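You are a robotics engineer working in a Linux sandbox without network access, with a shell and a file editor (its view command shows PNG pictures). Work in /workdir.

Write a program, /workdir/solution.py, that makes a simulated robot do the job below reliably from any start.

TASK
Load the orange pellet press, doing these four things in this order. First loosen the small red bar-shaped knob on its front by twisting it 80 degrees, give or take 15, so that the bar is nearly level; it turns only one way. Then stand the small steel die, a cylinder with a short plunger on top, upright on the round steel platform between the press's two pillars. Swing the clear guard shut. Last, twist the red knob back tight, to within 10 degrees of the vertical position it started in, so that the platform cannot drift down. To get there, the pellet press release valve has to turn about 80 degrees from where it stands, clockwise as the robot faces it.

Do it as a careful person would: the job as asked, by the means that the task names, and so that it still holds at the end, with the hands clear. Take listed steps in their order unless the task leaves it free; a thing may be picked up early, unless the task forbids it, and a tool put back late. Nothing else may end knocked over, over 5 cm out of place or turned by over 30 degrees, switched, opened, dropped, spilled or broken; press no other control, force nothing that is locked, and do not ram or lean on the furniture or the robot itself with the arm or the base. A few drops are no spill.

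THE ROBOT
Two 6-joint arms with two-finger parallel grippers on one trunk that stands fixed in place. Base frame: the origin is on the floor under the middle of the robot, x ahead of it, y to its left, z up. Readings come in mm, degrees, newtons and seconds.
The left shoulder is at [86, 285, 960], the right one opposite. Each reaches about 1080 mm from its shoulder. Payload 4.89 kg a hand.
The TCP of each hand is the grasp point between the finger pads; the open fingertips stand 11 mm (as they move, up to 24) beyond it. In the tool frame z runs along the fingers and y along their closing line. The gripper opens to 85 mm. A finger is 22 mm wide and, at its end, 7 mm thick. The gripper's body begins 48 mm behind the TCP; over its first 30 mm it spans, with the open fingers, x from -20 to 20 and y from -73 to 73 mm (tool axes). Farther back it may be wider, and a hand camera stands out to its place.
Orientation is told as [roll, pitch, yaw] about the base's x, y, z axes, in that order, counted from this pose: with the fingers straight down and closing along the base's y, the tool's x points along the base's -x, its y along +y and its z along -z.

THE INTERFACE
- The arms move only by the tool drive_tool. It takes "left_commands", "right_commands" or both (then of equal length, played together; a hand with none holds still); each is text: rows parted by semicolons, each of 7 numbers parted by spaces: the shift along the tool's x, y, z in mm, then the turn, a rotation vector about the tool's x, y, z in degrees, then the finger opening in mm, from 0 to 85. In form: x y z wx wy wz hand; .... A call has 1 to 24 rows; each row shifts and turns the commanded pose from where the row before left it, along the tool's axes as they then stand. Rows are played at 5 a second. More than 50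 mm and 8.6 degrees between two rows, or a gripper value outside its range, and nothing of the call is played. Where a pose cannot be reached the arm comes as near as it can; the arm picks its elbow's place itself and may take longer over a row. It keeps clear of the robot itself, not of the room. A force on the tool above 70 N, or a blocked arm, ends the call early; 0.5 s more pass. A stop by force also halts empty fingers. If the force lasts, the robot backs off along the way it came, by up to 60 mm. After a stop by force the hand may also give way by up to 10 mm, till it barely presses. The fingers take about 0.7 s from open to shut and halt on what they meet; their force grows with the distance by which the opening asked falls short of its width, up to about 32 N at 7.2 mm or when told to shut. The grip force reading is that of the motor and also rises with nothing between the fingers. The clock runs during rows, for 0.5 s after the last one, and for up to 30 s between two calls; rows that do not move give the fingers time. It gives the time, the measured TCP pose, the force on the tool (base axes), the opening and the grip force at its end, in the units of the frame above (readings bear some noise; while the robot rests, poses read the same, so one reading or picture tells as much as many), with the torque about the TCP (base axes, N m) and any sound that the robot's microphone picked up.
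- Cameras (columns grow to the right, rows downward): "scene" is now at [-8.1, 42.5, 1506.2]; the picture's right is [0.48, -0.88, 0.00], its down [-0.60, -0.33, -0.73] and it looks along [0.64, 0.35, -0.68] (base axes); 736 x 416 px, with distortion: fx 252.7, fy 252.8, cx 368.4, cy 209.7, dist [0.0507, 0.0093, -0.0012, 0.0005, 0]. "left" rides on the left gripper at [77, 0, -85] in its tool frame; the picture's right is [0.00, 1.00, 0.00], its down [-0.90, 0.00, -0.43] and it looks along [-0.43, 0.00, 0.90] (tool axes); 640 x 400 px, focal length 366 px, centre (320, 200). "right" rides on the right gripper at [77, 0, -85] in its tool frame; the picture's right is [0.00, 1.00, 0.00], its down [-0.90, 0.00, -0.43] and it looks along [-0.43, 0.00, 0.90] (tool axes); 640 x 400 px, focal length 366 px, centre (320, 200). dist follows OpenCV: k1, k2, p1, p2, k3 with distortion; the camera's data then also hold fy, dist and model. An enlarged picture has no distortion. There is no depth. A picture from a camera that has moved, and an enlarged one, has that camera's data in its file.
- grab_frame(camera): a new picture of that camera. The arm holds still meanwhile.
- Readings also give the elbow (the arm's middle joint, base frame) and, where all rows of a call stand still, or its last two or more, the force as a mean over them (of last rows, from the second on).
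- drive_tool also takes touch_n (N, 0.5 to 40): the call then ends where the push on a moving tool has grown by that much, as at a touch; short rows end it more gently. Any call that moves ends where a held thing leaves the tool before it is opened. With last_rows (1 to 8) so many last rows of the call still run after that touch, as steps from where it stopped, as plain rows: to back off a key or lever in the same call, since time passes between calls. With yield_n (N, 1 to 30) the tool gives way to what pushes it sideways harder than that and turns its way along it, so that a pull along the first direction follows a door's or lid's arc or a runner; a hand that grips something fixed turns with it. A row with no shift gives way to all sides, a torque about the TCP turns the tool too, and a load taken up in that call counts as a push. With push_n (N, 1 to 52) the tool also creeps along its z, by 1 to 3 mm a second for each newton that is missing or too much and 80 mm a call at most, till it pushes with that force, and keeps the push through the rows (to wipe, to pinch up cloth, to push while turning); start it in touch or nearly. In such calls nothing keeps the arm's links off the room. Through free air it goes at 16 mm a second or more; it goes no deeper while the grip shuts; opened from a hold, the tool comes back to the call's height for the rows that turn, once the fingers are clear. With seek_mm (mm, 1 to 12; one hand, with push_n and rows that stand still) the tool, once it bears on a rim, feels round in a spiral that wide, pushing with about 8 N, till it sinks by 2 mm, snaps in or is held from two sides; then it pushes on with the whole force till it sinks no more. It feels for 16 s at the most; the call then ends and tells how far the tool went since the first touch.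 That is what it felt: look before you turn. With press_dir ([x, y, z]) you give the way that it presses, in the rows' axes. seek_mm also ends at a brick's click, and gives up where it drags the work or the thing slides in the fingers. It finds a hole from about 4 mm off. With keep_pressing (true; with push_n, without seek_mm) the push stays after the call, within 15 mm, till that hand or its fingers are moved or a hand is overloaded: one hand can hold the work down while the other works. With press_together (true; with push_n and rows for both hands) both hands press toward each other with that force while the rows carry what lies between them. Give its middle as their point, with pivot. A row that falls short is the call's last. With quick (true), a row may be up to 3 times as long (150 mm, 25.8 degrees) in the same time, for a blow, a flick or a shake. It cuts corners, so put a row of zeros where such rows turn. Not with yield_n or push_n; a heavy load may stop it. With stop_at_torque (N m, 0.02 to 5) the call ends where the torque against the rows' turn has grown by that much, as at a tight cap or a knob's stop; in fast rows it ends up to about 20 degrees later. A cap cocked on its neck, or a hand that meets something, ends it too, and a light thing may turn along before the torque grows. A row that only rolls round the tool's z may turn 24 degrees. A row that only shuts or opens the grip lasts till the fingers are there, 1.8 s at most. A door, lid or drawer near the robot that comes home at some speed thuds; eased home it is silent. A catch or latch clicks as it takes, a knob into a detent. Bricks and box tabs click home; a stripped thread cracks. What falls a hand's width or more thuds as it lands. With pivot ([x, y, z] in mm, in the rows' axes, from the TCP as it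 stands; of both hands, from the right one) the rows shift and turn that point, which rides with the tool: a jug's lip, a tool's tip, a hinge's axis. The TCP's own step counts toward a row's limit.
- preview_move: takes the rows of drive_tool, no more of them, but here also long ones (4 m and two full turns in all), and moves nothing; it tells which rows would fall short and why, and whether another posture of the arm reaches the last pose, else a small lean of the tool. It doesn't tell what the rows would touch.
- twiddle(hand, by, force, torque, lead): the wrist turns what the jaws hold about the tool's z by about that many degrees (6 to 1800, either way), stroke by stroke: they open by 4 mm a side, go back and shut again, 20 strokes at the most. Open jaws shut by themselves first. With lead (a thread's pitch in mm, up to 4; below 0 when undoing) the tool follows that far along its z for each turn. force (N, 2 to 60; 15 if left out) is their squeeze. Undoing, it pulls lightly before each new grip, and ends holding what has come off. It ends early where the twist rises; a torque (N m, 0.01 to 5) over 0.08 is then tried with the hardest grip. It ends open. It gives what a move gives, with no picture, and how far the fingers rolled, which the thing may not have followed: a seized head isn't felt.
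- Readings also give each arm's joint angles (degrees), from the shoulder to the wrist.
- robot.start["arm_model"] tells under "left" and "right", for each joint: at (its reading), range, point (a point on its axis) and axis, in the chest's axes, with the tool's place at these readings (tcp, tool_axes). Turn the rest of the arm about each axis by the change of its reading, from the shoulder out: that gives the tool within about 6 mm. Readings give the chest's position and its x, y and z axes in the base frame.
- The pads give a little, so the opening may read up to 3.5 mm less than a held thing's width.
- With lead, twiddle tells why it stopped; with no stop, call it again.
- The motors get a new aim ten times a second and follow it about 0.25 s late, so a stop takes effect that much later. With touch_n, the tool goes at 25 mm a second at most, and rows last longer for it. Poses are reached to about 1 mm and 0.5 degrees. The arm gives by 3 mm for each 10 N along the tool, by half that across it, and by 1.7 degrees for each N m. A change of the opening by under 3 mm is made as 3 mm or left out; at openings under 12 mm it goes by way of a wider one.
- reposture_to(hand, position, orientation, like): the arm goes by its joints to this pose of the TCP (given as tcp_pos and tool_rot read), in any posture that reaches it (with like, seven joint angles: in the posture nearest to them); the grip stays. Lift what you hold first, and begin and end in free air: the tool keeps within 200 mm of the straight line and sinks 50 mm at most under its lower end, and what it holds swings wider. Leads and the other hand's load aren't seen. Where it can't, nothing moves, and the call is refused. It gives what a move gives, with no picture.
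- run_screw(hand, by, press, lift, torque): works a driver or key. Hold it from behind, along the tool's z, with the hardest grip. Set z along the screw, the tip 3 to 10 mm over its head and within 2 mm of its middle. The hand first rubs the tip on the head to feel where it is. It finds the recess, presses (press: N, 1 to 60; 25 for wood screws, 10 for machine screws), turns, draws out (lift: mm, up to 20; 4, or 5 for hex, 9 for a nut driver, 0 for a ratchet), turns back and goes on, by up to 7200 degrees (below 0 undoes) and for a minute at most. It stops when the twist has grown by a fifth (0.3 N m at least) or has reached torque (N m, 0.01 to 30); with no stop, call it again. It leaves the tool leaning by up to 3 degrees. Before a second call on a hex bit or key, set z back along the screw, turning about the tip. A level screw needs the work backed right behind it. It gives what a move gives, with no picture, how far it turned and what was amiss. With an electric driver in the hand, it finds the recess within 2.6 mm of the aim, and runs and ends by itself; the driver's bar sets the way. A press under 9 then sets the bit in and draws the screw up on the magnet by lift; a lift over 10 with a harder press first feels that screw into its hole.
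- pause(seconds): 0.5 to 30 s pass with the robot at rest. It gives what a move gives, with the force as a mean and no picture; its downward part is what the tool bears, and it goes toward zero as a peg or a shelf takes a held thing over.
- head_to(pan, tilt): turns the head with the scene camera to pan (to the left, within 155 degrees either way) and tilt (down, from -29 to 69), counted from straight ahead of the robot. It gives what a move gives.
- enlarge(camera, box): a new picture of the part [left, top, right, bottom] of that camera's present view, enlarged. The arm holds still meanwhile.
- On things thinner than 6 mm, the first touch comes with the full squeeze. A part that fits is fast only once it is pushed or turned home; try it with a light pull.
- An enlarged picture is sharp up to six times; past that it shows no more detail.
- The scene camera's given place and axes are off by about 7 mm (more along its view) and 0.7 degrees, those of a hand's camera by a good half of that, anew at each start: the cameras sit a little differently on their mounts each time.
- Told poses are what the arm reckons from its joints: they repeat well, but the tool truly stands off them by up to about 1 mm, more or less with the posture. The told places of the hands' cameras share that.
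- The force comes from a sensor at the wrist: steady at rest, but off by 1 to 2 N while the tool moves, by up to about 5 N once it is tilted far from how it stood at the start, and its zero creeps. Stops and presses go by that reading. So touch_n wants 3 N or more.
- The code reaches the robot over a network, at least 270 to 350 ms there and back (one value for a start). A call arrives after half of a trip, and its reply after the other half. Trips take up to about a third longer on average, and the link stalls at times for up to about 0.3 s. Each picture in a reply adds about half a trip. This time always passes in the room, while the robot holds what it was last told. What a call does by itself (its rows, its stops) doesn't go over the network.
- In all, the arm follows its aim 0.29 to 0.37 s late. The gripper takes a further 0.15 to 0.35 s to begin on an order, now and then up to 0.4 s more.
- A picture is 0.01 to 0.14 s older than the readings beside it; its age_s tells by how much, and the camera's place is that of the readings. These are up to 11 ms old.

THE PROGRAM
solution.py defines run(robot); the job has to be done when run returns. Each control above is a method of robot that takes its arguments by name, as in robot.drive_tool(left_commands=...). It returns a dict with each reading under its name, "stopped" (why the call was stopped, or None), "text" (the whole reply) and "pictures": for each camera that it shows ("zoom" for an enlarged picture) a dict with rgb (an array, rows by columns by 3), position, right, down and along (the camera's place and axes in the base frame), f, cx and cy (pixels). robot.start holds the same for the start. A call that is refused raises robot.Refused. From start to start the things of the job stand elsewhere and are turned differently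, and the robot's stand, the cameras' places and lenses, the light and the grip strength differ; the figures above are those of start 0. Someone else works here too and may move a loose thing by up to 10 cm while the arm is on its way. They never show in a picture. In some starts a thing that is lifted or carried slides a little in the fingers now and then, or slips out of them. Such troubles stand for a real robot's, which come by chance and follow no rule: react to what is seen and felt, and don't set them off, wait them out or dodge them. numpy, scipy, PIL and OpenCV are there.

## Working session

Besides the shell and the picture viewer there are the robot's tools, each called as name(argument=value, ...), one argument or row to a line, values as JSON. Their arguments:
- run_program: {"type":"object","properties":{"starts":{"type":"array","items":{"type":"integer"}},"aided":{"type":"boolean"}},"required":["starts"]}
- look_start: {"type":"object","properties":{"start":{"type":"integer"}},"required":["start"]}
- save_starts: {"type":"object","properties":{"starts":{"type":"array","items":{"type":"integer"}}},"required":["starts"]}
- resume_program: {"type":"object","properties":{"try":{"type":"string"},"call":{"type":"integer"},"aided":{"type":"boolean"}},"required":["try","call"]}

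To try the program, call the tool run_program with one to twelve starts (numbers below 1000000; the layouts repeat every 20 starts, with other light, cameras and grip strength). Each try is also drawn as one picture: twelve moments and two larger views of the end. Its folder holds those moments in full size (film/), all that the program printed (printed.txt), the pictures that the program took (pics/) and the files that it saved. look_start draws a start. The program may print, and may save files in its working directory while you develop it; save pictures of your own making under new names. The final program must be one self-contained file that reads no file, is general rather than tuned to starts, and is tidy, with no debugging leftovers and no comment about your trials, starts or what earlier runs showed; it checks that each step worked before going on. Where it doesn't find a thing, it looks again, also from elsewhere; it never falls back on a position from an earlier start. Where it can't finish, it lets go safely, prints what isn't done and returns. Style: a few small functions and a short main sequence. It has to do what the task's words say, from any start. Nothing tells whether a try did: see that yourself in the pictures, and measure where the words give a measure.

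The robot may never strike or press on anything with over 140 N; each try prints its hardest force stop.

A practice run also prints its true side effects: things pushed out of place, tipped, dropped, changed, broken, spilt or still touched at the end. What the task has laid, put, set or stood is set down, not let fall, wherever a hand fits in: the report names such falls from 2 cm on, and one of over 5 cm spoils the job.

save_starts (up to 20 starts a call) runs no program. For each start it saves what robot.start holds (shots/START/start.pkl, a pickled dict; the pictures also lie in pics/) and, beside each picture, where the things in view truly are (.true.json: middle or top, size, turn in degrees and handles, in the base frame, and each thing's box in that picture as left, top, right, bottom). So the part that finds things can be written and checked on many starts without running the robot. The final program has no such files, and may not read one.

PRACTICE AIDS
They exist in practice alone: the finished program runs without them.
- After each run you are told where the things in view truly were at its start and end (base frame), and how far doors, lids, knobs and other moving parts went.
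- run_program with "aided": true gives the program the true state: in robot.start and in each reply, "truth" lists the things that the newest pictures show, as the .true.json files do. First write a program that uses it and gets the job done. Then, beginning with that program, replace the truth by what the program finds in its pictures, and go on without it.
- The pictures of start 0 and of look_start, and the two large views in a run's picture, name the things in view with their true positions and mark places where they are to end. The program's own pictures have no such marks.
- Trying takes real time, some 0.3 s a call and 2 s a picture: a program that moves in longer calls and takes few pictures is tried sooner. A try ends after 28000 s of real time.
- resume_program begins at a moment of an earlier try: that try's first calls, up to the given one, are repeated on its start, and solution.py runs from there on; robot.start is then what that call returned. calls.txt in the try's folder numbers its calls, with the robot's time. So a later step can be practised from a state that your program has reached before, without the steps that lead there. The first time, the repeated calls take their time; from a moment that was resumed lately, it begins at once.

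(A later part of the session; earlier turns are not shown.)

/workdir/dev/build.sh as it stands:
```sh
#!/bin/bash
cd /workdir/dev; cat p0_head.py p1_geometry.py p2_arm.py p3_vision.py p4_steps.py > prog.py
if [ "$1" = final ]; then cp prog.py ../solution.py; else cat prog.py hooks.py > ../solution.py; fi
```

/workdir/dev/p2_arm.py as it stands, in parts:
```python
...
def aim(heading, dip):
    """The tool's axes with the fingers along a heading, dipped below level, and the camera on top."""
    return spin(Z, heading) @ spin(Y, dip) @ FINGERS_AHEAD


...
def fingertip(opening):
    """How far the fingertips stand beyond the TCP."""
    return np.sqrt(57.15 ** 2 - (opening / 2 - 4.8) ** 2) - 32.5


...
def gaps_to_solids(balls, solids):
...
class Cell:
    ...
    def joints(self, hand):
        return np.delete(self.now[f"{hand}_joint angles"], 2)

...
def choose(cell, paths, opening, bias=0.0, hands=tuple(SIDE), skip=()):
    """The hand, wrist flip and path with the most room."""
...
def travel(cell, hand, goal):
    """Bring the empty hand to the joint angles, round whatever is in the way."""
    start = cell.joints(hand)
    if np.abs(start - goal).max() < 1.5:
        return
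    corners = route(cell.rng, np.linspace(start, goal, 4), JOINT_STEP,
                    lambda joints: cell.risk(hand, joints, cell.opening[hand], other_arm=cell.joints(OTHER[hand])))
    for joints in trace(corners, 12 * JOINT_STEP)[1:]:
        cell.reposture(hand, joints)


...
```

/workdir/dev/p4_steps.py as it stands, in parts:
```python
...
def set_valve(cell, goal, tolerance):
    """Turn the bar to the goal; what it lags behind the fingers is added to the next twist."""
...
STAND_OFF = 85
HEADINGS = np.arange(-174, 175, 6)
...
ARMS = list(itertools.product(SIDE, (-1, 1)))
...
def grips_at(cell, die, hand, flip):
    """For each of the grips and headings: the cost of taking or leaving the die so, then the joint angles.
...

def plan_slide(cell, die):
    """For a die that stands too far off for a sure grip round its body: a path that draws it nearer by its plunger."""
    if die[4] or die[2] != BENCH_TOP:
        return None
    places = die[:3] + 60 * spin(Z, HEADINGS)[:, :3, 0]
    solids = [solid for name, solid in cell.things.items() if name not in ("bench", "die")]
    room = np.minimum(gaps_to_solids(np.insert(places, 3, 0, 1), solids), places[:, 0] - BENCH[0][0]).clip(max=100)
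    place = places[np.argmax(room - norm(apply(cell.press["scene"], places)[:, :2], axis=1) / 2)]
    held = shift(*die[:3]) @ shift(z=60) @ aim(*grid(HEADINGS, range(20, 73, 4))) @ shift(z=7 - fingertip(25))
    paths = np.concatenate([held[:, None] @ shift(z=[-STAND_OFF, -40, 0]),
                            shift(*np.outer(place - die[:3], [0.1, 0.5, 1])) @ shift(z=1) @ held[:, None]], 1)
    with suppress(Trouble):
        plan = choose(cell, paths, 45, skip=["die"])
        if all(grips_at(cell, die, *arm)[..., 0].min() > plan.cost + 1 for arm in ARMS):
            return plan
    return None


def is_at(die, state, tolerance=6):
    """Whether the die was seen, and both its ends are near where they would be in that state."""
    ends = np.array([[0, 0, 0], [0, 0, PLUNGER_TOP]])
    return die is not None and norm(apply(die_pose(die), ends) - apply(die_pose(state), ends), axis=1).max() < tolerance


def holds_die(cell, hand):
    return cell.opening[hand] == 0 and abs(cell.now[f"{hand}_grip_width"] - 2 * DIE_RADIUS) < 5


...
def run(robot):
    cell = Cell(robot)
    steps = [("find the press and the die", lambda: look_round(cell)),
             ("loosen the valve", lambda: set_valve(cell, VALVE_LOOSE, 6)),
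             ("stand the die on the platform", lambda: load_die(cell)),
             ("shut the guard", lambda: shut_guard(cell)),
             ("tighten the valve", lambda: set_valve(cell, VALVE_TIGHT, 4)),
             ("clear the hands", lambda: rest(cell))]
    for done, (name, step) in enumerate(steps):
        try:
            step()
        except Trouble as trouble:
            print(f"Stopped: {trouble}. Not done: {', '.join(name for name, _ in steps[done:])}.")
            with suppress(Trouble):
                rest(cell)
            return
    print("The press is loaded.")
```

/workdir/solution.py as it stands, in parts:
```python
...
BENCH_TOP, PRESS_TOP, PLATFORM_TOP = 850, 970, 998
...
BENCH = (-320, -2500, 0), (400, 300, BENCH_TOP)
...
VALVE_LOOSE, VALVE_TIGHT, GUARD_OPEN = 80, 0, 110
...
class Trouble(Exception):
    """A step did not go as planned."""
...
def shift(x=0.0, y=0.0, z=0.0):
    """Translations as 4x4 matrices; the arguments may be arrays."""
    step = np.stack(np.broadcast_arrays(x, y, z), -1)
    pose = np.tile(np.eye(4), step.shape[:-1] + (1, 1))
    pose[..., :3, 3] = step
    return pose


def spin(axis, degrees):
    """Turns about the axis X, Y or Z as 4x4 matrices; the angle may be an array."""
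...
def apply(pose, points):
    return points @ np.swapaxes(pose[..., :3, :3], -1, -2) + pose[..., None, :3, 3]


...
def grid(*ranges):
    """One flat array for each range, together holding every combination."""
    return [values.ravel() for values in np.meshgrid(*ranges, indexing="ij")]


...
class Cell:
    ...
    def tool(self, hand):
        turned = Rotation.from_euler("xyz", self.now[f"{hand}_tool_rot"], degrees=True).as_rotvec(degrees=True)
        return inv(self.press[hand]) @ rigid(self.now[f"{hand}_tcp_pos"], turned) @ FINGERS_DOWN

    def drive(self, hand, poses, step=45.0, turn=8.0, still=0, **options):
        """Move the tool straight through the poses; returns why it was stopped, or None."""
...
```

```bash
cd /workdir/dev && export OMP_NUM_THREADS=1 && python - <<'EOF'
s=open('p2_arm.py').read()
s=s.replace('''    start = cell.joints(hand)
    if np.abs(start - goal).max() < 1.5:
''','''    start = cell.joints(hand)
    if not np.isfinite(goal).all():
        raise Trouble(f"the place is out of the {hand} hand's reach")
    if np.abs(start - goal).max() < 1.5:
''')
open('p2_arm.py','w').write(s)
s=open('p4_steps.py').read()
s=s.replace("set_valve(cell, VALVE_LOOSE, 6)","set_valve(cell, VALVE_LOOSE, 8)")
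old=s[s.index("def plan_slide"):s.index("def is_at")]
new='''def plan_slide(cell, die):
    """If the die stands too far off for a sure grip round its body: a plan to draw it nearer by its plunger."""
    if die[4] or die[2] != BENCH_TOP:
        return None
    places = die[:3] + 60 * spin(Z, HEADINGS)[:, :3, 0]
    solids = [solid for name, solid in cell.things.items() if name not in ("bench", "die")]
    room = np.minimum(gaps_to_solids(np.insert(places, 3, 0, 1), solids), places[:, 0] - BENCH[0][0])
    distance = norm(apply(cell.press["scene"], places)[:, :2], axis=1)
    way = places[np.argmax(room.clip(max=100) - distance / 2)] - die[:3]
    held = shift(*die[:3] + [0, 0, 60]) @ aim(*grid(HEADINGS, range(20, 73, 4))) @ shift(z=7 - fingertip(25))
    paths = np.concatenate([held[:, None] @ shift(z=[-STAND_OFF, -40, 0]),
                            shift(*np.outer(way, [0.1, 0.5, 1])) @ shift(z=1) @ held[:, None]], 1)
    with suppress(Trouble):
        plan = choose(cell, paths, 45, skip=["die"])
        if all(grips_at(cell, die, *arm)[..., 0].min() > plan.cost + 1 for arm in ARMS):
            return plan
    return None


'''
s=s.replace(old,new)
open('p4_steps.py','w').write(s)
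EOF
./build.sh final; awk 'length>120{print FILENAME": "FNR": "length}' ../solution.py; python -m pyflakes ../solution.py 2>&1 | head; python -m pycodestyle --max-line-length=120 ../solution.py 2>&1 | head -3; grep -n -i "trial\|start [0-9]\|debug\|earlier\|layout\|open(" ../solution.py; wc -l ../solution.py; sed -n '/^def let_go/,/^def load_die/p' p4_steps.py; SLIP=0 timeout 200 python dry.py 0:1 5 1
```

```text
python3.13: No module named pyflakes
python3.13: No module named pycodestyle
1159 ../solution.py
def let_go(cell, hand, opening):
    """Open the fingers, draw back and look for the die."""
    cell.grip(hand, opening)
    here = cell.tool(hand)[:3, 3]
    withdraw(cell, hand, STAND_OFF)
    return sight_die(cell, hand, here, 160)


def slide_die(cell, die, plan):
    """Draw the die along the bench. Returns where it is then seen, or None if the hand's camera has lost it."""
    hand = plan.hand
    go_to(cell, hand, plan.flip, plan.path[0], 45)
    seen = sight_die(cell, hand, die, 140)
    if not is_at(seen, die):
        return seen
    path = shift(*seen[:3] - die[:3]) @ plan.path
    with suppress(Trouble):
        cell.move(hand, path[1:3], step=5, touch_n=6)
        if abs(cell.grip(hand, 0) - 2 * PLUNGER_RADIUS) < 5:
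            cell.move(hand, path[3:], step=5, touch_n=20)
    return let_go(cell, hand, 45)


def carry_die(cell, die, plan):
    """Carry the die one leg of its way. Returns where it is then seen, or None if the hand's camera has lost it."""
    hand = plan.hand
    go_to(cell, hand, plan.flip, die_pose(turned(die, plan.heading)) @ plan.grip @ shift(z=-STAND_OFF), 80)
    seen = sight_die(cell, hand, die, 140)
    if not is_at(seen, die):
        return seen
    try:
        pick_up(cell, hand, seen, die_pose(turned(seen, plan.heading)) @ plan.grip)
        cell.move(hand, [shift(z=3) @ cell.tool(hand), *plan.way], step=22, turn=6)
        set_down(cell, hand, plan.grip, plan.target)
        note_die(cell, plan.target)
    except Trouble as trouble:
        print(f"Looking for the die again: {trouble}")
        if holds_die(cell, hand):
            cell.drive(hand, [shift(z=-190) @ cell.tool(hand)], step=3, touch_n=4)
    return let_go(cell, hand, 80)


def load_die(cell):
OK  5/5 The press is loaded. die [  0.9   2.  998.    0.    0. ] worst (1.5, 'touch_down', '') hops 71 slips 0 10s
OK  1/1 The press is loaded. die [  0.4   0.4 998.    0.    0. ] worst (101.1, 'carry_die', 'lever/lo8:1 body/lo16:48 beam/lo8:60') hops 66 slips 0 16s
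done 2
```

```bash
cd /workdir/dev && python - <<'EOF'
s=open('p4_steps.py').read()
s=s.replace('''        if holds_die(cell, hand):
            cell.drive(hand, [shift(z=-190) @ cell.tool(hand)], step=3, touch_n=4)
''','''        if holds_die(cell, hand):
            with suppress(Trouble):
                cell.drive(hand, [shift(z=-190) @ cell.tool(hand)], step=3, touch_n=4)
''')
open('p4_steps.py','w').write(s)
EOF
./build.sh final; mkdir -p v4 && cp p*.py v4/; cd .. && python -c "import solution; print('ok')"; grep -c "_log\|pickle" solution.py; md5sum solution.py
```

```text
ok
0
2331a38c7de756c6121b6272418c8955  solution.py
```

run_program(
  starts=[400,401,402,403,404,405,406,407,408,409,410,411],
)

```text
start 400: the program ran to its end; ended at 288 s after 144 calls; force stops 0; side effects: none; picture: runs/030_start400/film.png
truly, at the start (base frame, mm): pellet press release valve middle [749.0, 190.0, 910.0], turned to 0.0 degrees (shut 0.0, open 90.0); filled pellet die middle [966.0, -26.0, 872.0], turned 93.0 degrees; pellet press ram top [900.0, 250.0, 998.0], turned -90.0 degrees; pellet press guard middle [720.0, 403.0, 1040.0], turned to 110.0 degrees (shut 0.0, open 110.0)
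truly, at the end (base frame, mm): pellet press release valve middle [749.0, 190.0, 910.0], turned to -0.0 degrees (shut 0.0, open 90.0); filled pellet die middle [899.0, 252.0, 1020.0], turned 100.0 degrees; pellet press ram top [900.0, 250.0, 998.0], turned -90.0 degrees; pellet press guard middle [828.0, 248.0, 1040.0], turned to 0.0 degrees (shut 0.0, open 110.0)
truly, parts that move: pellet press release valve turns from 0 (shut) to 90 (open) degrees: 0 at the start, 0 to 84.8 on the way, -0 at the end; pellet press guard turns from 0 (shut) to 110 (open) degrees: 110 at the start, 0 to 110 on the way, 0 at the end; pellet press pump lever turns from 0 (shut) to 32 (open) degrees: -0 at the start, -0 to -0 on the way, -0 at the end; pellet press gauge needle turns from 0 (shut) to 245 (open) degrees: -0 at the start, -0 to -0 on the way, -0 at the end; pellet press ram slides from 0 (shut) to 16 (open) mm: -0 at the start, -0 to -0 on the way, -0 at the end; powder bench first top drawer slides from 0 (shut) to 370 (open) mm: 0 at the start, 0 to 0 on the way, 0 at the end; die plunger slides from 0 (shut) to 4 (open) mm: 0 at the start, 0 to 0.1 on the way, 0.1 at the end; powder bench first upper drawer slides from 0 (shut) to 370 (open) mm: 0 at the start, 0 to 0 on the way, 0 at the end
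The press is loaded.

start 401: the program ran to its end; ended at 545 s after 239 calls; force stops 1, the hardest at 91 N; side effects: none; picture: runs/030_start401/film.png
truly, at the start (base frame, mm): pellet press release valve middle [325.0, 664.0, 910.0], turned to 0.0 degrees (shut 0.0, open 90.0); filled pellet die middle [671.0, 428.0, 872.0], turned 45.0 degrees; pellet press ram top [389.0, 813.0, 998.0], turned -45.0 degrees; pellet press guard middle [154.0, 794.0, 1040.0], turned to 110.0 degrees (shut 0.0, open 110.0); pellet press gauge needle middle [232.0, 747.0, 909.0], turned to -0.0 degrees (shut 0.0, open 245.0); pellet press ram middle [389.0, 813.0, 985.0], slid to -0.0 (shut 0.0, open 16.0); pellet press middle [405.0, 779.0, 1013.0], turned -45.0 degrees
truly, at the end (base frame, mm): pellet press release valve middle [325.0, 664.0, 910.0], turned to 1.7 degrees (shut 0.0, open 90.0); filled pellet die middle [388.0, 813.0, 1020.0], turned -36.0 degrees; pellet press ram top [389.0, 813.0, 998.0], turned -45.0 degrees; pellet press guard middle [339.0, 760.0, 1040.0], turned to 0.0 degrees (shut 0.0, open 110.0); pellet press pump lever middle [449.0, 632.0, 1178.0], turned to -0.0 degrees (shut 0.0, open 32.0); milling jar middle [601.0, 318.0, 910.0], turned -45.0 degrees
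truly, parts that move: pellet press release valve turns from 0 (shut) to 90 (open) degrees: 0 at the start, 0 to 76.6 on the way, 1.7 at the end; pellet press guard turns from 0 (shut) to 110 (open) degrees: 110 at the start, 0 to 110 on the way, 0 at the end; pellet press gauge needle turns from 0 (shut) to 245 (open) degrees: -0 at the start, -0 to -0 on the way, -0 at the end; pellet press ram slides from 0 (shut) to 16 (open) mm: -0 at the start, -0 to -0 on the way, -0 at the end; pellet press pump lever turns from 0 (shut) to 32 (open) degrees: -0 at the start, -0 to -0 on the way, -0 at the end; powder bench first top drawer slides from 0 (shut) to 370 (open) mm: 0 at the start, 0 to 0 on the way, 0 at the end; die plunger slides from 0 (shut) to 4 (open) mm: 0 at the start, 0 to 0.5 on the way, 0.5 at the end; powder bench first upper drawer slides from 0 (shut) to 370 (open) mm: 0 at the start, 0 to 0 on the way, 0 at the end
Looking for the die again: the left hand was stopped: stopped in row 9 (left hand): the held thing left the tool; the commanded pose is now the measured one
Looking for the die again: the left hand was stopped: stopped in row 8 (left hand): the held thing left the tool; the commanded pose is now the measured one
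Looking for the die again: the left hand was stopped: stopped in row 10 (left hand): the held thing left the tool; the commanded pose is now the measured one
Trying the die again: no grip takes the die any nearer to the platform
Trying the valve again: the left arm did not get where it should: stopped (left hand): the force on the tool passed its limit at 91 N (the readings are from after the stop); the commanded pose is now the measured one
The press is loaded.

start 402: the program ran to its end; ended at 280 s after 138 calls; force stops 0; side effects: none; picture: runs/030_start402/film.png
truly, at the start (base frame, mm): pellet press release valve middle [599.0, 140.0, 910.0], turned to 0.0 degrees (shut 0.0, open 90.0); filled pellet die middle [654.0, -278.0, 872.0], turned 43.0 degrees; pellet press ram top [750.0, 200.0, 998.0], turned -90.0 degrees; pellet press guard middle [570.0, 353.0, 1040.0], turned to 110.0 degrees (shut 0.0, open 110.0); pellet press pump lever middle [664.0, 30.0, 1178.0], turned to -0.0 degrees (shut 0.0, open 32.0); milling jar middle [550.0, -300.0, 910.0], turned -90.0 degrees
truly, at the end (base frame, mm): pellet press release valve middle [599.0, 140.0, 910.0], turned to 0.8 degrees (shut 0.0, open 90.0); filled pellet die middle [749.0, 199.0, 1020.0], turned 132.0 degrees; pellet press ram top [750.0, 200.0, 998.0], turned -90.0 degrees; pellet press guard middle [678.0, 198.0, 1040.0], turned to 0.0 degrees (shut 0.0, open 110.0); pellet press pump lever middle [664.0, 30.0, 1178.0], turned to -0.0 degrees (shut 0.0, open 32.0); die plunger middle [749.0, 199.0, 1055.0], slid to 0.1 (shut 0.0, open 4.0); milling jar middle [550.0, -300.0, 910.0], turned -90.0 degrees
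truly, parts that move: pellet press release valve turns from 0 (shut) to 90 (open) degrees: 0 at the start, 0 to 79 on the way, 0.8 at the end; pellet press guard turns from 0 (shut) to 110 (open) degrees: 110 at the start, 0 to 110 on the way, 0 at the end; pellet press pump lever turns from 0 (shut) to 32 (open) degrees: -0 at the start, -0 to -0 on the way, -0 at the end; pellet press gauge needle turns from 0 (shut) to 245 (open) degrees: -0 at the start, -0 to -0 on the way, -0 at the end; pellet press ram slides from 0 (shut) to 16 (open) mm: -0 at the start, -0 to -0 on the way, -0 at the end; powder bench first top drawer slides from 0 (shut) to 370 (open) mm: 0 at the start, 0 to 0 on the way, 0 at the end; powder bench first upper drawer slides from 0 (shut) to 370 (open) mm: 0 at the start, 0 to 0 on the way, 0 at the end; die plunger slides from 0 (shut) to 4 (open) mm: 0 at the start, 0 to 0.1 on the way, 0.1 at the end
The press is loaded.

start 403: the program ran to its end; ended at 240 s after 116 calls; force stops 0; side effects: none; picture: runs/030_start403/film.png
truly, at the start (base frame, mm): pellet press release valve middle [749.0, 240.0, 910.0], turned to 0.0 degrees (shut 0.0, open 90.0); filled pellet die middle [838.0, -136.0, 872.0], turned -80.0 degrees; pellet press ram top [900.0, 300.0, 998.0], turned -90.0 degrees; pellet press guard middle [720.0, 453.0, 1040.0], turned to 110.0 degrees (shut 0.0, open 110.0); pellet press pump lever middle [814.0, 130.0, 1178.0], turned to -0.0 degrees (shut 0.0, open 32.0)
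truly, at the end (base frame, mm): pellet press release valve middle [749.0, 240.0, 910.0], turned to 1.3 degrees (shut 0.0, open 90.0); filled pellet die middle [900.0, 299.0, 1020.0], turned -27.0 degrees; pellet press ram top [900.0, 300.0, 998.0], turned -90.0 degrees; pellet press guard middle [828.0, 298.0, 1040.0], turned to 0.0 degrees (shut 0.0, open 110.0); pellet press pump lever middle [814.0, 130.0, 1178.0], turned to -0.0 degrees (shut 0.0, open 32.0)
truly, parts that move: pellet press release valve turns from 0 (shut) to 90 (open) degrees: 0 at the start, 0 to 78.9 on the way, 1.3 at the end; pellet press guard turns from 0 (shut) to 110 (open) degrees: 110 at the start, 0 to 110 on the way, 0 at the end; pellet press pump lever turns from 0 (shut) to 32 (open) degrees: -0 at the start, -0 to -0 on the way, -0 at the end; pellet press gauge needle turns from 0 (shut) to 245 (open) degrees: -0 at the start, -0 to -0 on the way, -0 at the end; pellet press ram slides from 0 (shut) to 16 (open) mm: -0 at the start, -0 to -0 on the way, -0 at the end; powder bench first top drawer slides from 0 (shut) to 370 (open) mm: 0 at the start, 0 to 0 on the way, 0 at the end; die plunger slides from 0 (shut) to 4 (open) mm: 0 at the start, 0 to 0.1 on the way, 0.1 at the end; powder bench first upper drawer slides from 0 (shut) to 370 (open) mm: 0 at the start, 0 to 0 on the way, 0 at the end
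The press is loaded.

start 404: the program ran to its end; ended at 272 s after 132 calls; force stops 0; side effects: none; picture: runs/030_start404/film.png
truly, at the start (base frame, mm): pellet press release valve middle [799.0, 140.0, 910.0], turned to 0.0 degrees (shut 0.0, open 90.0); filled pellet die middle [989.0, -252.0, 872.0], turned 102.0 degrees; pellet press ram top [950.0, 200.0, 998.0], turned -90.0 degrees; pellet press guard middle [770.0, 353.0, 1040.0], turned to 110.0 degrees (shut 0.0, open 110.0); pellet press pump lever middle [864.0, 30.0, 1178.0], turned to -0.0 degrees (shut 0.0, open 32.0)
truly, at the end (base frame, mm): pellet press release valve middle [799.0, 140.0, 910.0], turned to 1.4 degrees (shut 0.0, open 90.0); filled pellet die middle [949.0, 200.0, 1020.0], turned 163.0 degrees; pellet press ram top [950.0, 200.0, 998.0], turned -90.0 degrees; pellet press guard middle [878.0, 198.0, 1040.0], turned to 0.0 degrees (shut 0.0, open 110.0)
truly, parts that move: pellet press release valve turns from 0 (shut) to 90 (open) degrees: 0 at the start, 0 to 79.5 on the way, 1.4 at the end; pellet press guard turns from 0 (shut) to 110 (open) degrees: 110 at the start, 0 to 110 on the way, 0 at the end; pellet press pump lever turns from 0 (shut) to 32 (open) degrees: -0 at the start, -0 to -0 on the way, -0 at the end; pellet press gauge needle turns from 0 (shut) to 245 (open) degrees: -0 at the start, -0 to -0 on the way, -0 at the end; pellet press ram slides from 0 (shut) to 16 (open) mm: -0 at the start, -0 to -0 on the way, -0 at the end; powder bench first top drawer slides from 0 (shut) to 370 (open) mm: 0 at the start, 0 to 0 on the way, 0 at the end; powder bench first upper drawer slides from 0 (shut) to 370 (open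) mm: 0 at the start, 0 to 0 on the way, 0 at the end; die plunger slides from 0 (shut) to 4 (open) mm: 0 at the start, 0 to 0.1 on the way, 0.1 at the end
The press is loaded.

start 405: the program ran to its end; ended at 296 s after 147 calls; force stops 0; side effects: none; picture: runs/030_start405/film.png
truly, at the start (base frame, mm): pellet press release valve middle [799.0, 140.0, 910.0], turned to 0.0 degrees (shut 0.0, open 90.0); filled pellet die middle [1051.0, -72.0, 872.0], turned 35.0 degrees; pellet press ram top [950.0, 200.0, 998.0], turned -90.0 degrees; pellet press guard middle [770.0, 353.0, 1040.0], turned to 110.0 degrees (shut 0.0, open 110.0)
truly, at the end (base frame, mm): pellet press release valve middle [799.0, 140.0, 910.0], turned to 1.2 degrees (shut 0.0, open 90.0); filled pellet die middle [949.0, 199.0, 1020.0], turned -32.0 degrees; pellet press ram top [950.0, 200.0, 998.0], turned -90.0 degrees; pellet press guard middle [878.0, 198.0, 1040.0], turned to 0.0 degrees (shut 0.0, open 110.0)
truly, parts that move: pellet press release valve turns from 0 (shut) to 90 (open) degrees: 0 at the start, 0 to 79.2 on the way, 1.2 at the end; pellet press guard turns from 0 (shut) to 110 (open) degrees: 110 at the start, 0 to 110 on the way, 0 at the end; pellet press pump lever turns from 0 (shut) to 32 (open) degrees: -0 at the start, -0 to -0 on the way, -0 at the end; pellet press gauge needle turns from 0 (shut) to 245 (open) degrees: -0 at the start, -0 to -0 on the way, -0 at the end; pellet press ram slides from 0 (shut) to 16 (open) mm: -0 at the start, -0 to -0 on the way, -0 at the end; powder bench first top drawer slides from 0 (shut) to 370 (open) mm: 0 at the start, 0 to 0 on the way, 0 at the end; die plunger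 slides from 0 (shut) to 4 (open) mm: 0 at the start, 0 to 0.2 on the way, 0.2 at the end; powder bench first upper drawer slides from 0 (shut) to 370 (open) mm: 0 at the start, 0 to 0 on the way, 0 at the end
The press is loaded.

start 406: the program ran to its end; ended at 248 s after 120 calls; force stops 0; side effects: none; picture: runs/030_start406/film.png
truly, at the start (base frame, mm): pellet press release valve middle [849.0, 190.0, 910.0], turned to 0.0 degrees (shut 0.0, open 90.0); filled pellet die middle [948.0, -91.0, 872.0], turned 54.0 degrees; pellet press ram top [1000.0, 250.0, 998.0], turned -90.0 degrees; pellet press guard middle [820.0, 403.0, 1040.0], turned to 110.0 degrees (shut 0.0, open 110.0)
truly, at the end (base frame, mm): pellet press release valve middle [849.0, 190.0, 910.0], turned to 1.1 degrees (shut 0.0, open 90.0); filled pellet die middle [999.0, 251.0, 1020.0], turned 75.0 degrees; pellet press ram top [1000.0, 250.0, 998.0], turned -90.0 degrees; pellet press guard middle [928.0, 248.0, 1040.0], turned to 0.0 degrees (shut 0.0, open 110.0)
truly, parts that move: pellet press release valve turns from 0 (shut) to 90 (open) degrees: 0 at the start, 0 to 79.1 on the way, 1.1 at the end; pellet press guard turns from 0 (shut) to 110 (open) degrees: 110 at the start, 0 to 110 on the way, 0 at the end; pellet press pump lever turns from 0 (shut) to 32 (open) degrees: -0 at the start, -0 to -0 on the way, -0 at the end; pellet press gauge needle turns from 0 (shut) to 245 (open) degrees: -0 at the start, -0 to -0 on the way, -0 at the end; pellet press ram slides from 0 (shut) to 16 (open) mm: -0 at the start, -0 to -0 on the way, -0 at the end; die plunger slides from 0 (shut) to 4 (open) mm: 0 at the start, 0 to 0.1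 on the way, 0.1 at the end; powder bench first top drawer slides from 0 (shut) to 370 (open) mm: 0 at the start, 0 to 0 on the way, 0 at the end; powder bench first upper drawer slides from 0 (shut) to 370 (open) mm: 0 at the start, 0 to 0 on the way, 0 at the end
The press is loaded.

start 407: the program ran to its end; ended at 273 s after 143 calls; force stops 0; side effects: none; picture: runs/030_start407/film.png
truly, at the start (base frame, mm): pellet press release valve middle [749.0, 140.0, 910.0], turned to 0.0 degrees (shut 0.0, open 90.0); filled pellet die middle [920.0, -61.0, 872.0], turned -55.0 degrees; pellet press ram top [900.0, 200.0, 998.0], turned -90.0 degrees; pellet press guard middle [720.0, 353.0, 1040.0], turned to 110.0 degrees (shut 0.0, open 110.0); pellet press gauge needle middle [742.0, 264.0, 909.0], turned to -0.0 degrees (shut 0.0, open 245.0); pellet press pump lever middle [814.0, 30.0, 1178.0], turned to -0.0 degrees (shut 0.0, open 32.0)
truly, at the end (base frame, mm): pellet press release valve middle [749.0, 140.0, 910.0], turned to 1.2 degrees (shut 0.0, open 90.0); filled pellet die middle [899.0, 202.0, 1020.0], turned -56.0 degrees; pellet press ram top [900.0, 200.0, 998.0], turned -90.0 degrees; pellet press guard middle [828.0, 198.0, 1040.0], turned to 0.0 degrees (shut 0.0, open 110.0)
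truly, parts that move: pellet press release valve turns from 0 (shut) to 90 (open) degrees: 0 at the start, 0 to 78.8 on the way, 1.2 at the end; pellet press guard turns from 0 (shut) to 110 (open) degrees: 110 at the start, 0 to 110 on the way, 0 at the end; pellet press gauge needle turns from 0 (shut) to 245 (open) degrees: -0 at the start, -0 to -0 on the way, -0 at the end; pellet press pump lever turns from 0 (shut) to 32 (open) degrees: -0 at the start, -0 to -0 on the way, -0 at the end; pellet press ram slides from 0 (shut) to 16 (open) mm: -0 at the start, -0 to -0 on the way, -0 at the end; die plunger slides from 0 (shut) to 4 (open) mm: 0 at the start, 0 to 0.4 on the way, 0.4 at the end; powder bench first top drawer slides from 0 (shut) to 370 (open) mm: 0 at the start, 0 to 0 on the way, 0 at the end; powder bench first upper drawer slides from 0 (shut) to 370 (open) mm: 0 at the start, 0 to 0 on the way, 0 at the end
Looking for the die again: the left hand was stopped: stopped in row 7 (left hand): the held thing left the tool; the commanded pose is now the measured one
The press is loaded.

start 408: the program ran to its end; ended at 241 s after 121 calls; force stops 0; side effects: none; picture: runs/030_start408/film.png
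truly, at the start (base frame, mm): pellet press release valve middle [799.0, 140.0, 910.0], turned to 0.0 degrees (shut 0.0, open 90.0); filled pellet die middle [841.0, -175.0, 872.0], turned -36.0 degrees; pellet press ram top [950.0, 200.0, 998.0], turned -90.0 degrees; pellet press guard middle [770.0, 353.0, 1040.0], turned to 110.0 degrees (shut 0.0, open 110.0)
truly, at the end (base frame, mm): pellet press release valve middle [799.0, 140.0, 910.0], turned to 1.3 degrees (shut 0.0, open 90.0); filled pellet die middle [950.0, 201.0, 1020.0], turned -41.0 degrees; pellet press ram top [950.0, 200.0, 998.0], turned -90.0 degrees; pellet press guard middle [878.0, 198.0, 1040.0], turned to 0.0 degrees (shut 0.0, open 110.0)
truly, parts that move: pellet press release valve turns from 0 (shut) to 90 (open) degrees: 0 at the start, 0 to 78.9 on the way, 1.3 at the end; pellet press guard turns from 0 (shut) to 110 (open) degrees: 110 at the start, 0 to 110 on the way, 0 at the end; pellet press pump lever turns from 0 (shut) to 32 (open) degrees: -0 at the start, -0 to -0 on the way, -0 at the end; pellet press gauge needle turns from 0 (shut) to 245 (open) degrees: -0 at the start, -0 to -0 on the way, -0 at the end; pellet press ram slides from 0 (shut) to 16 (open) mm: -0 at the start, -0 to -0 on the way, -0 at the end; powder bench first top drawer slides from 0 (shut) to 370 (open) mm: 0 at the start, 0 to 0 on the way, 0 at the end; die plunger slides from 0 (shut) to 4 (open) mm: 0 at the start, 0 to 0.3 on the way, 0.3 at the end; powder bench first upper drawer slides from 0 (shut) to 370 (open) mm: 0 at the start, 0 to 0 on the way, 0 at the end
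Looking for the die again: the left hand was stopped: stopped in row 7 (left hand): the held thing left the tool; the commanded pose is now the measured one
The press is loaded.

start 409: the program ran to its end; ended at 252 s after 128 calls; force stops 0; side effects: none; picture: runs/030_start409/film.png
truly, at the start (base frame, mm): pellet press release valve middle [899.0, 140.0, 910.0], turned to 0.0 degrees (shut 0.0, open 90.0); filled pellet die middle [938.0, -136.0, 872.0], turned 54.0 degrees; pellet press ram top [1050.0, 200.0, 998.0], turned -90.0 degrees; pellet press guard middle [870.0, 353.0, 1040.0], turned to 110.0 degrees (shut 0.0, open 110.0)
truly, at the end (base frame, mm): pellet press release valve middle [899.0, 140.0, 910.0], turned to 1.3 degrees (shut 0.0, open 90.0); filled pellet die middle [1047.0, 199.0, 1020.0], turned 79.0 degrees; pellet press ram top [1050.0, 200.0, 998.0], turned -90.0 degrees; pellet press guard middle [978.0, 198.0, 1040.0], turned to 0.0 degrees (shut 0.0, open 110.0)
truly, parts that move: pellet press release valve turns from 0 (shut) to 90 (open) degrees: 0 at the start, 0 to 78.8 on the way, 1.3 at the end; pellet press guard turns from 0 (shut) to 110 (open) degrees: 110 at the start, 0 to 110 on the way, 0 at the end; pellet press pump lever turns from 0 (shut) to 32 (open) degrees: -0 at the start, -0 to -0 on the way, -0 at the end; pellet press gauge needle turns from 0 (shut) to 245 (open) degrees: -0 at the start, -0 to -0 on the way, -0 at the end; pellet press ram slides from 0 (shut) to 16 (open) mm: -0 at the start, -0 to -0 on the way, -0 at the end; die plunger slides from 0 (shut) to 4 (open) mm: 0 at the start, 0 to 0.4 on the way, 0.4 at the end; powder bench first top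 drawer slides from 0 (shut) to 370 (open) mm: 0 at the start, 0 to 0 on the way, 0 at the end; powder bench first upper drawer slides from 0 (shut) to 370 (open) mm: 0 at the start, 0 to 0 on the way, 0 at the end
Looking for the die again: the left hand was stopped: stopped in row 9 (left hand): the held thing left the tool; the commanded pose is now the measured one
The press is loaded.

start 410: the program ran to its end; ended at 251 s after 132 calls; force stops 0; side effects: none; picture: runs/030_start410/film.png
truly, at the start (base frame, mm): pellet press release valve middle [749.0, 140.0, 910.0], turned to 0.0 degrees (shut 0.0, open 90.0); filled pellet die middle [963.0, -233.0, 872.0], turned -123.0 degrees; pellet press ram top [900.0, 200.0, 998.0], turned -90.0 degrees; pellet press guard middle [720.0, 353.0, 1040.0], turned to 110.0 degrees (shut 0.0, open 110.0); pellet press gauge needle middle [742.0, 264.0, 909.0], turned to -0.0 degrees (shut 0.0, open 245.0); pellet press pump lever middle [814.0, 30.0, 1178.0], turned to -0.0 degrees (shut 0.0, open 32.0)
truly, at the end (base frame, mm): pellet press release valve middle [749.0, 140.0, 910.0], turned to 1.9 degrees (shut 0.0, open 90.0); filled pellet die middle [898.0, 200.0, 1020.0], turned -76.0 degrees; pellet press ram top [900.0, 200.0, 998.0], turned -90.0 degrees; pellet press guard middle [828.0, 198.0, 1040.0], turned to 0.0 degrees (shut 0.0, open 110.0)
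truly, parts that move: pellet press release valve turns from 0 (shut) to 90 (open) degrees: 0 at the start, 0 to 74.6 on the way, 1.9 at the end; pellet press guard turns from 0 (shut) to 110 (open) degrees: 110 at the start, 0 to 110 on the way, 0 at the end; pellet press gauge needle turns from 0 (shut) to 245 (open) degrees: -0 at the start, -0 to -0 on the way, -0 at the end; pellet press pump lever turns from 0 (shut) to 32 (open) degrees: -0 at the start, -0 to -0 on the way, -0 at the end; pellet press ram slides from 0 (shut) to 16 (open) mm: -0 at the start, -0 to -0 on the way, -0 at the end; powder bench first top drawer slides from 0 (shut) to 370 (open) mm: 0 at the start, 0 to 0 on the way, 0 at the end; powder bench first upper drawer slides from 0 (shut) to 370 (open) mm: 0 at the start, 0 to 0 on the way, 0 at the end; die plunger slides from 0 (shut) to 4 (open) mm: 0 at the start, 0 to 0.1 on the way, 0.1 at the end
The press is loaded.

start 411: the program ran to its end; ended at 242 s after 128 calls; force stops 0; side effects: none; picture: runs/030_start411/film.png
truly, at the start (base frame, mm): pellet press release valve middle [749.0, 140.0, 910.0], turned to 0.0 degrees (shut 0.0, open 90.0); filled pellet die middle [925.0, -141.0, 872.0], turned 155.0 degrees; pellet press ram top [900.0, 200.0, 998.0], turned -90.0 degrees; pellet press guard middle [720.0, 353.0, 1040.0], turned to 110.0 degrees (shut 0.0, open 110.0); pellet press pump lever middle [814.0, 30.0, 1178.0], turned to -0.0 degrees (shut 0.0, open 32.0)
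truly, at the end (base frame, mm): pellet press release valve middle [749.0, 140.0, 910.0], turned to 0.9 degrees (shut 0.0, open 90.0); filled pellet die middle [900.0, 200.0, 1020.0], turned -168.0 degrees; pellet press ram top [900.0, 200.0, 998.0], turned -90.0 degrees; pellet press guard middle [828.0, 198.0, 1040.0], turned to 0.0 degrees (shut 0.0, open 110.0)
truly, parts that move: pellet press release valve turns from 0 (shut) to 90 (open) degrees: 0 at the start, 0 to 79.3 on the way, 0.9 at the end; pellet press guard turns from 0 (shut) to 110 (open) degrees: 110 at the start, 0 to 110 on the way, 0 at the end; pellet press pump lever turns from 0 (shut) to 32 (open) degrees: -0 at the start, -0 to -0 on the way, -0 at the end; pellet press gauge needle turns from 0 (shut) to 245 (open) degrees: -0 at the start, -0 to -0 on the way, -0 at the end; pellet press ram slides from 0 (shut) to 16 (open) mm: -0 at the start, -0 to -0 on the way, -0 at the end; powder bench first top drawer slides from 0 (shut) to 370 (open) mm: 0 at the start, 0 to 0 on the way, 0 at the end; die plunger slides from 0 (shut) to 4 (open) mm: 0 at the start, 0 to 0.1 on the way, 0.1 at the end; powder bench first upper drawer slides from 0 (shut) to 370 (open) mm: 0 at the start, 0 to 0 on the way, 0 at the end
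The press is loaded.
```

```bash
cd /workdir/runs/030_start401 && ls . film | head -40 && ls pics | tail -24 | tr '\n' ' ' && grep -n "" calls.txt | tail -62 | cut -c1-330
```

```text
.:
calls.txt
film
film.png
pics
printed.txt
solution.py

film:
00_0s.png
01_16s.png
02_32s.png
03_62s.png
04_86s.png
05_116s.png
06_152s.png
07_196s.png
08_259s.png
09_365s.png
10_454s.png
11_545s.png
185_left.json 185_left.png 192_left.json 192_left.png 197_left.json 197_left.png 205_left.json 205_left.png 208_left.json 208_left.png 212_left.json 212_left.png 215_left.json 215_left.png 221_left.json 221_left.png 228_left.json 228_left.png 242_left.json 242_left.png 263_left.json 263_left.png 276_left.json 276_left.png 178:178 415.2 s drive_tool
179:179 419.2 s drive_tool
180:180 421.2 s drive_tool
181:181 423.2 s drive_tool
182:182 425.2 s drive_tool
183:183 425.6 s grab_frame
184:184 427.6 s reposture_to
185:185 429.3 s reposture_to
186:186 432.1 s reposture_to
187:187 434.0 s reposture_to
188:188 435.8 s reposture_to
189:189 436.1 s grab_frame
190:190 439.4 s drive_tool
191:191 440.9 s reposture_to
192:192 442.4 s reposture_to
193:193 444.1 s reposture_to
194:194 449.9 s drive_tool
195:195 453.6 s drive_tool
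196:196 456.3 s drive_tool
197:197 458.1 s drive_tool
198:198 459.8 s reposture_to
199:199 461.4 s reposture_to
200:200 463.1 s reposture_to
201:201 465.5 s drive_tool
202:202 465.8 s grab_frame
203:203 469.3 s drive_tool
204:204 472.8 s reposture_to
205:205 475.7 s reposture_to
206:206 477.8 s reposture_to
207:207 479.8 s reposture_to
208:208 481.6 s reposture_to
209:209 483.4 s reposture_to
210:210 485.1 s reposture_to
211:211 487.8 s reposture_to
212:212 489.6 s reposture_to
213:213 491.6 s reposture_to
214:214 494.5 s reposture_to
215:215 496.4 s reposture_to
216:216 498.1 s reposture_to
217:217 499.7 s reposture_to
218:218 501.4 s reposture_to
219:219 503.0 s reposture_to
220:220 505.8 s drive_tool
221:221 506.2 s grab_frame
222:222 508.9 s drive_tool
223:223 510.8 s reposture_to
224:224 512.8 s reposture_to
225:225 514.7 s reposture_to
226:226 516.6 s reposture_to
227:227 518.5 s reposture_to
228:228 521.9 s drive_tool
229:229 524.1 s drive_tool
230:230 529.9 s drive_tool
231:231 532.8 s drive_tool
232:232 534.4 s drive_tool
233:233 534.7 s grab_frame
234:234 536.7 s reposture_to
235:235 538.4 s reposture_to
236:236 540.3 s reposture_to
237:237 542.2 s reposture_to
238:238 543.7 s reposture_to
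239:239 545.2 s reposture_to
```

View /workdir/runs/030_start401/film.png

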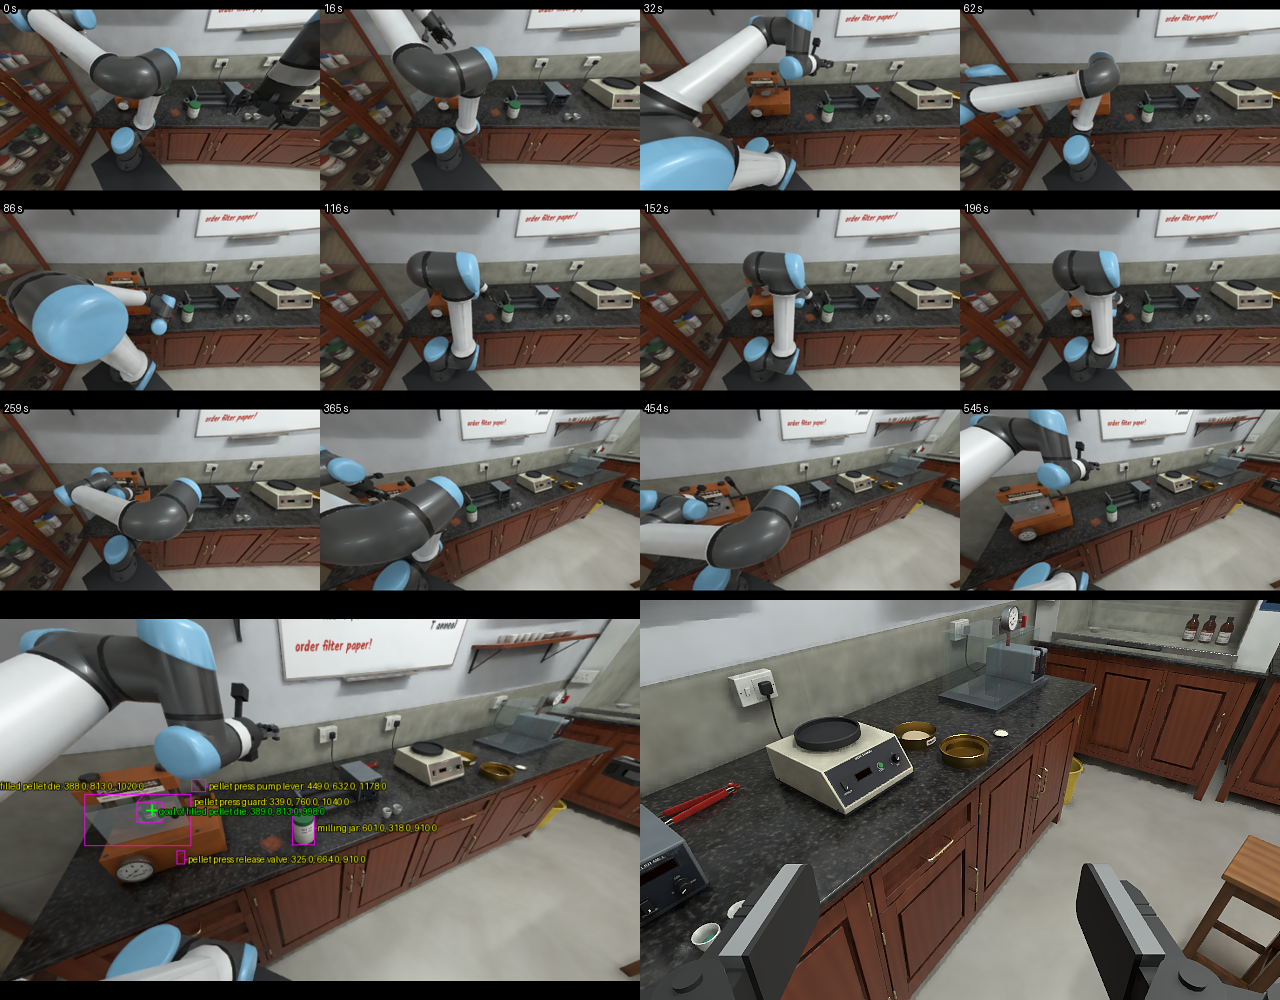

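```bash
cd /workdir && cat > solution.py <<'EOF'
def run(robot):
    s = robot.start
    print(s["time"], s["left_joint angles"], s["left_tcp_pos"], s["left_tool_rot"], s["left_contact_force"], s["left_torque"])
    print([l for l in s["text"].split("\n") if not l.startswith(("time", "left_", "right_", "chest", "head"))])
    robot.head_to(pan=75, tilt=35); robot.grab_frame(camera="scene"); robot.grab_frame(camera="left")
EOF
```

```text
(no output)
```

resume_program(
  try="030_start401",
  call=211,
)

```text
start 401: the program ran to its end; ended at 491 s after 3 calls; force stops 0; side effects: none; picture: runs/031_start401/film.png
truly, at the start (base frame, mm): pellet press release valve middle [325.0, 664.0, 910.0], turned to 0.0 degrees (shut 0.0, open 90.0); filled pellet die middle [671.0, 428.0, 872.0], turned 45.0 degrees; pellet press ram top [389.0, 813.0, 998.0], turned -45.0 degrees; pellet press guard middle [154.0, 794.0, 1040.0], turned to 110.0 degrees (shut 0.0, open 110.0); pellet press gauge needle middle [232.0, 747.0, 909.0], turned to -0.0 degrees (shut 0.0, open 245.0); pellet press ram middle [389.0, 813.0, 985.0], slid to -0.0 (shut 0.0, open 16.0); pellet press middle [405.0, 779.0, 1013.0], turned -45.0 degrees
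truly, at the end (base frame, mm): pellet press release valve middle [325.0, 664.0, 910.0], turned to 76.6 degrees (shut 0.0, open 90.0); filled pellet die middle [388.0, 813.0, 1020.0], turned -36.0 degrees; pellet press ram top [389.0, 813.0, 998.0], turned -45.0 degrees; pellet press guard middle [339.0, 760.0, 1040.0], turned to 0.0 degrees (shut 0.0, open 110.0)
truly, parts that move: pellet press release valve turns from 0 (shut) to 90 (open) degrees: 0 at the start, 0 to 76.6 on the way, 76.6 at the end; pellet press guard turns from 0 (shut) to 110 (open) degrees: 110 at the start, 0 to 110 on the way, 0 at the end; pellet press gauge needle turns from 0 (shut) to 245 (open) degrees: -0 at the start, -0 to -0 on the way, -0 at the end; pellet press ram slides from 0 (shut) to 16 (open) mm: -0 at the start, -0 to -0 on the way, -0 at the end; powder bench first top drawer slides from 0 (shut) to 370 (open) mm: 0 at the start, 0 to 0 on the way, 0 at the end; die plunger slides from 0 (shut) to 4 (open) mm: 0 at the start, 0 to 0.4 on the way, 0.4 at the end; powder bench first upper drawer slides from 0 (shut) to 370 (open) mm: 0 at the start, 0 to 0 on the way, 0 at the end; roller mill idler roller turns from 0 (shut) to 360 (open) degrees: -0 at the start, -0 to -0 on the way, -0 at the end
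487.8 [-30.2, -51.3, 0.0, 110.9, 63.7, -55.5, 114.9] [275.7, 231.8, 1630.4] [168.2, 32.8, -86.9] [-2.5, -4.2, -1.3] [-0.58, 0.18, 0.15]
[]
```

resume_program(
  try="030_start401",
  call=214,
)

```text
start 401: the program ran to its end; ended at 498 s after 3 calls; force stops 0; side effects: none; picture: runs/032_start401/film.png
truly, at the start (base frame, mm): pellet press release valve middle [325.0, 664.0, 910.0], turned to 0.0 degrees (shut 0.0, open 90.0); filled pellet die middle [671.0, 428.0, 872.0], turned 45.0 degrees; pellet press ram top [389.0, 813.0, 998.0], turned -45.0 degrees; pellet press guard middle [154.0, 794.0, 1040.0], turned to 110.0 degrees (shut 0.0, open 110.0); pellet press gauge needle middle [232.0, 747.0, 909.0], turned to -0.0 degrees (shut 0.0, open 245.0); pellet press ram middle [389.0, 813.0, 985.0], slid to -0.0 (shut 0.0, open 16.0); pellet press middle [405.0, 779.0, 1013.0], turned -45.0 degrees
truly, at the end (base frame, mm): pellet press release valve middle [325.0, 664.0, 910.0], turned to 76.6 degrees (shut 0.0, open 90.0); pellet press guard middle [339.0, 760.0, 1040.0], turned to 0.0 degrees (shut 0.0, open 110.0); pellet press pump lever middle [449.0, 632.0, 1178.0], turned to -0.0 degrees (shut 0.0, open 32.0)
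truly, parts that move: pellet press release valve turns from 0 (shut) to 90 (open) degrees: 0 at the start, 0 to 76.6 on the way, 76.6 at the end; pellet press guard turns from 0 (shut) to 110 (open) degrees: 110 at the start, 0 to 110 on the way, 0 at the end; pellet press gauge needle turns from 0 (shut) to 245 (open) degrees: -0 at the start, -0 to -0 on the way, -0 at the end; pellet press ram slides from 0 (shut) to 16 (open) mm: -0 at the start, -0 to -0 on the way, -0 at the end; pellet press pump lever turns from 0 (shut) to 32 (open) degrees: -0 at the start, -0 to -0 on the way, -0 at the end
494.5 [-15.6, -29.2, 0.0, 127.8, 53.5, -111.7, 23.9] [467.3, 487.4, 1360.0] [141.3, 32.8, -11.0] [-2.2, -3.3, -4.2] [0.02, -0.14, 0.0]
[]
```

resume_program(
  try="030_start401",
  call=208,
)

```text
start 401: the program ran to its end; ended at 485 s after 3 calls; force stops 0; side effects: none; picture: runs/033_start401/film.png
truly, at the start (base frame, mm): pellet press release valve middle [325.0, 664.0, 910.0], turned to 0.0 degrees (shut 0.0, open 90.0); filled pellet die middle [671.0, 428.0, 872.0], turned 45.0 degrees; pellet press ram top [389.0, 813.0, 998.0], turned -45.0 degrees; pellet press guard middle [154.0, 794.0, 1040.0], turned to 110.0 degrees (shut 0.0, open 110.0); pellet press gauge needle middle [232.0, 747.0, 909.0], turned to -0.0 degrees (shut 0.0, open 245.0); pellet press ram middle [389.0, 813.0, 985.0], slid to -0.0 (shut 0.0, open 16.0); pellet press middle [405.0, 779.0, 1013.0], turned -45.0 degrees
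truly, at the end (base frame, mm): pellet press pump lever middle [449.0, 632.0, 1178.0], turned to -0.0 degrees (shut 0.0, open 32.0)
truly, parts that move: pellet press release valve turns from 0 (shut) to 90 (open) degrees: 0 at the start, 0 to 76.6 on the way, 76.6 at the end; pellet press guard turns from 0 (shut) to 110 (open) degrees: 110 at the start, 0 to 110 on the way, 0 at the end; pellet press gauge needle turns from 0 (shut) to 245 (open) degrees: -0 at the start, -0 to -0 on the way, -0 at the end; pellet press ram slides from 0 (shut) to 16 (open) mm: -0 at the start, -0 to -0 on the way, -0 at the end; powder bench first top drawer slides from 0 (shut) to 370 (open) mm: 0 at the start, 0 to 0 on the way, 0 at the end; die plunger slides from 0 (shut) to 4 (open) mm: 0 at the start, 0 to 0.4 on the way, 0.4 at the end; powder bench first upper drawer slides from 0 (shut) to 370 (open) mm: 0 at the start, 0 to 0 on the way, 0 at the end; roller mill idler roller turns from 0 (shut) to 360 (open) degrees: -0 at the start, -0 to -0 on the way, -0 at the end
481.6 [-79.9, -20.4, 0.0, 91.9, -21.1, -11.1, 156.2] [472.4, 616.8, 1380.5] [88.6, -68.8, -87.6] [-1.6, -1.2, -3.9] [0.13, -0.55, 0.03]
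[]
```

resume_program(
  try="030_start401",
  call=216,
)

```text
start 401: the program ran to its end; ended at 501 s after 3 calls; force stops 1, the hardest at 91 N; side effects: press is still touched; picture: runs/034_start401/film.png
truly, at the start (base frame, mm): pellet press release valve middle [325.0, 664.0, 910.0], turned to 0.0 degrees (shut 0.0, open 90.0); filled pellet die middle [671.0, 428.0, 872.0], turned 45.0 degrees; pellet press ram top [389.0, 813.0, 998.0], turned -45.0 degrees; pellet press guard middle [154.0, 794.0, 1040.0], turned to 110.0 degrees (shut 0.0, open 110.0); pellet press gauge needle middle [232.0, 747.0, 909.0], turned to -0.0 degrees (shut 0.0, open 245.0); pellet press ram middle [389.0, 813.0, 985.0], slid to -0.0 (shut 0.0, open 16.0); pellet press middle [405.0, 779.0, 1013.0], turned -45.0 degrees
truly, at the end (base frame, mm): pellet press release valve middle [325.0, 664.0, 910.0], turned to 76.6 degrees (shut 0.0, open 90.0); filled pellet die middle [388.0, 813.0, 1020.0], turned -36.0 degrees; pellet press guard middle [339.0, 760.0, 1040.0], turned to 0.0 degrees (shut 0.0, open 110.0); pellet press pump lever middle [449.0, 632.0, 1178.0], turned to -0.0 degrees (shut 0.0, open 32.0); pellet press middle [405.0, 779.0, 1013.0], turned -45.0 degrees; pellet press ram middle [389.0, 813.0, 985.0], slid to -0.0 (shut 0.0, open 16.0); die plunger middle [388.0, 813.0, 1055.0], slid to 0.4 (shut 0.0, open 4.0); milling jar middle [601.0, 318.0, 910.0], turned -45.0 degrees; powder bench first top drawer middle [319.0, 737.0, 677.0], slid to 0.0 (shut 0.0, open 370.0)
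truly, parts that move: pellet press release valve turns from 0 (shut) to 90 (open) degrees: 0 at the start, 0 to 76.6 on the way, 76.6 at the end; pellet press guard turns from 0 (shut) to 110 (open) degrees: 110 at the start, 0 to 110 on the way, 0 at the end; pellet press gauge needle turns from 0 (shut) to 245 (open) degrees: -0 at the start, -0 to -0 on the way, -0 at the end; pellet press ram slides from 0 (shut) to 16 (open) mm: -0 at the start, -0 to -0 on the way, -0 at the end; pellet press pump lever turns from 0 (shut) to 32 (open) degrees: -0 at the start, -0 to -0 on the way, -0 at the end; die plunger slides from 0 (shut) to 4 (open) mm: 0.4 at the start, 0.4 to 0.4 on the way, 0.4 at the end; powder bench first top drawer slides from 0 (shut) to 370 (open) mm: 0 at the start, 0 to 0 on the way, 0 at the end
498.1 [-17.5, -5.9, 0.0, 136.1, 26.2, -141.3, -33.1] [404.3, 585.5, 996.0] [-77.6, 45.2, 168.5] [0.2, -1.7, -0.9] [0.66, -0.29, -0.11]
['stops so far: 1, the hardest at 91 N', 'stopped (left hand): the force on the tool passed its limit at 91 N (the readings are from after the stop); the commanded pose is now the measured one']
```

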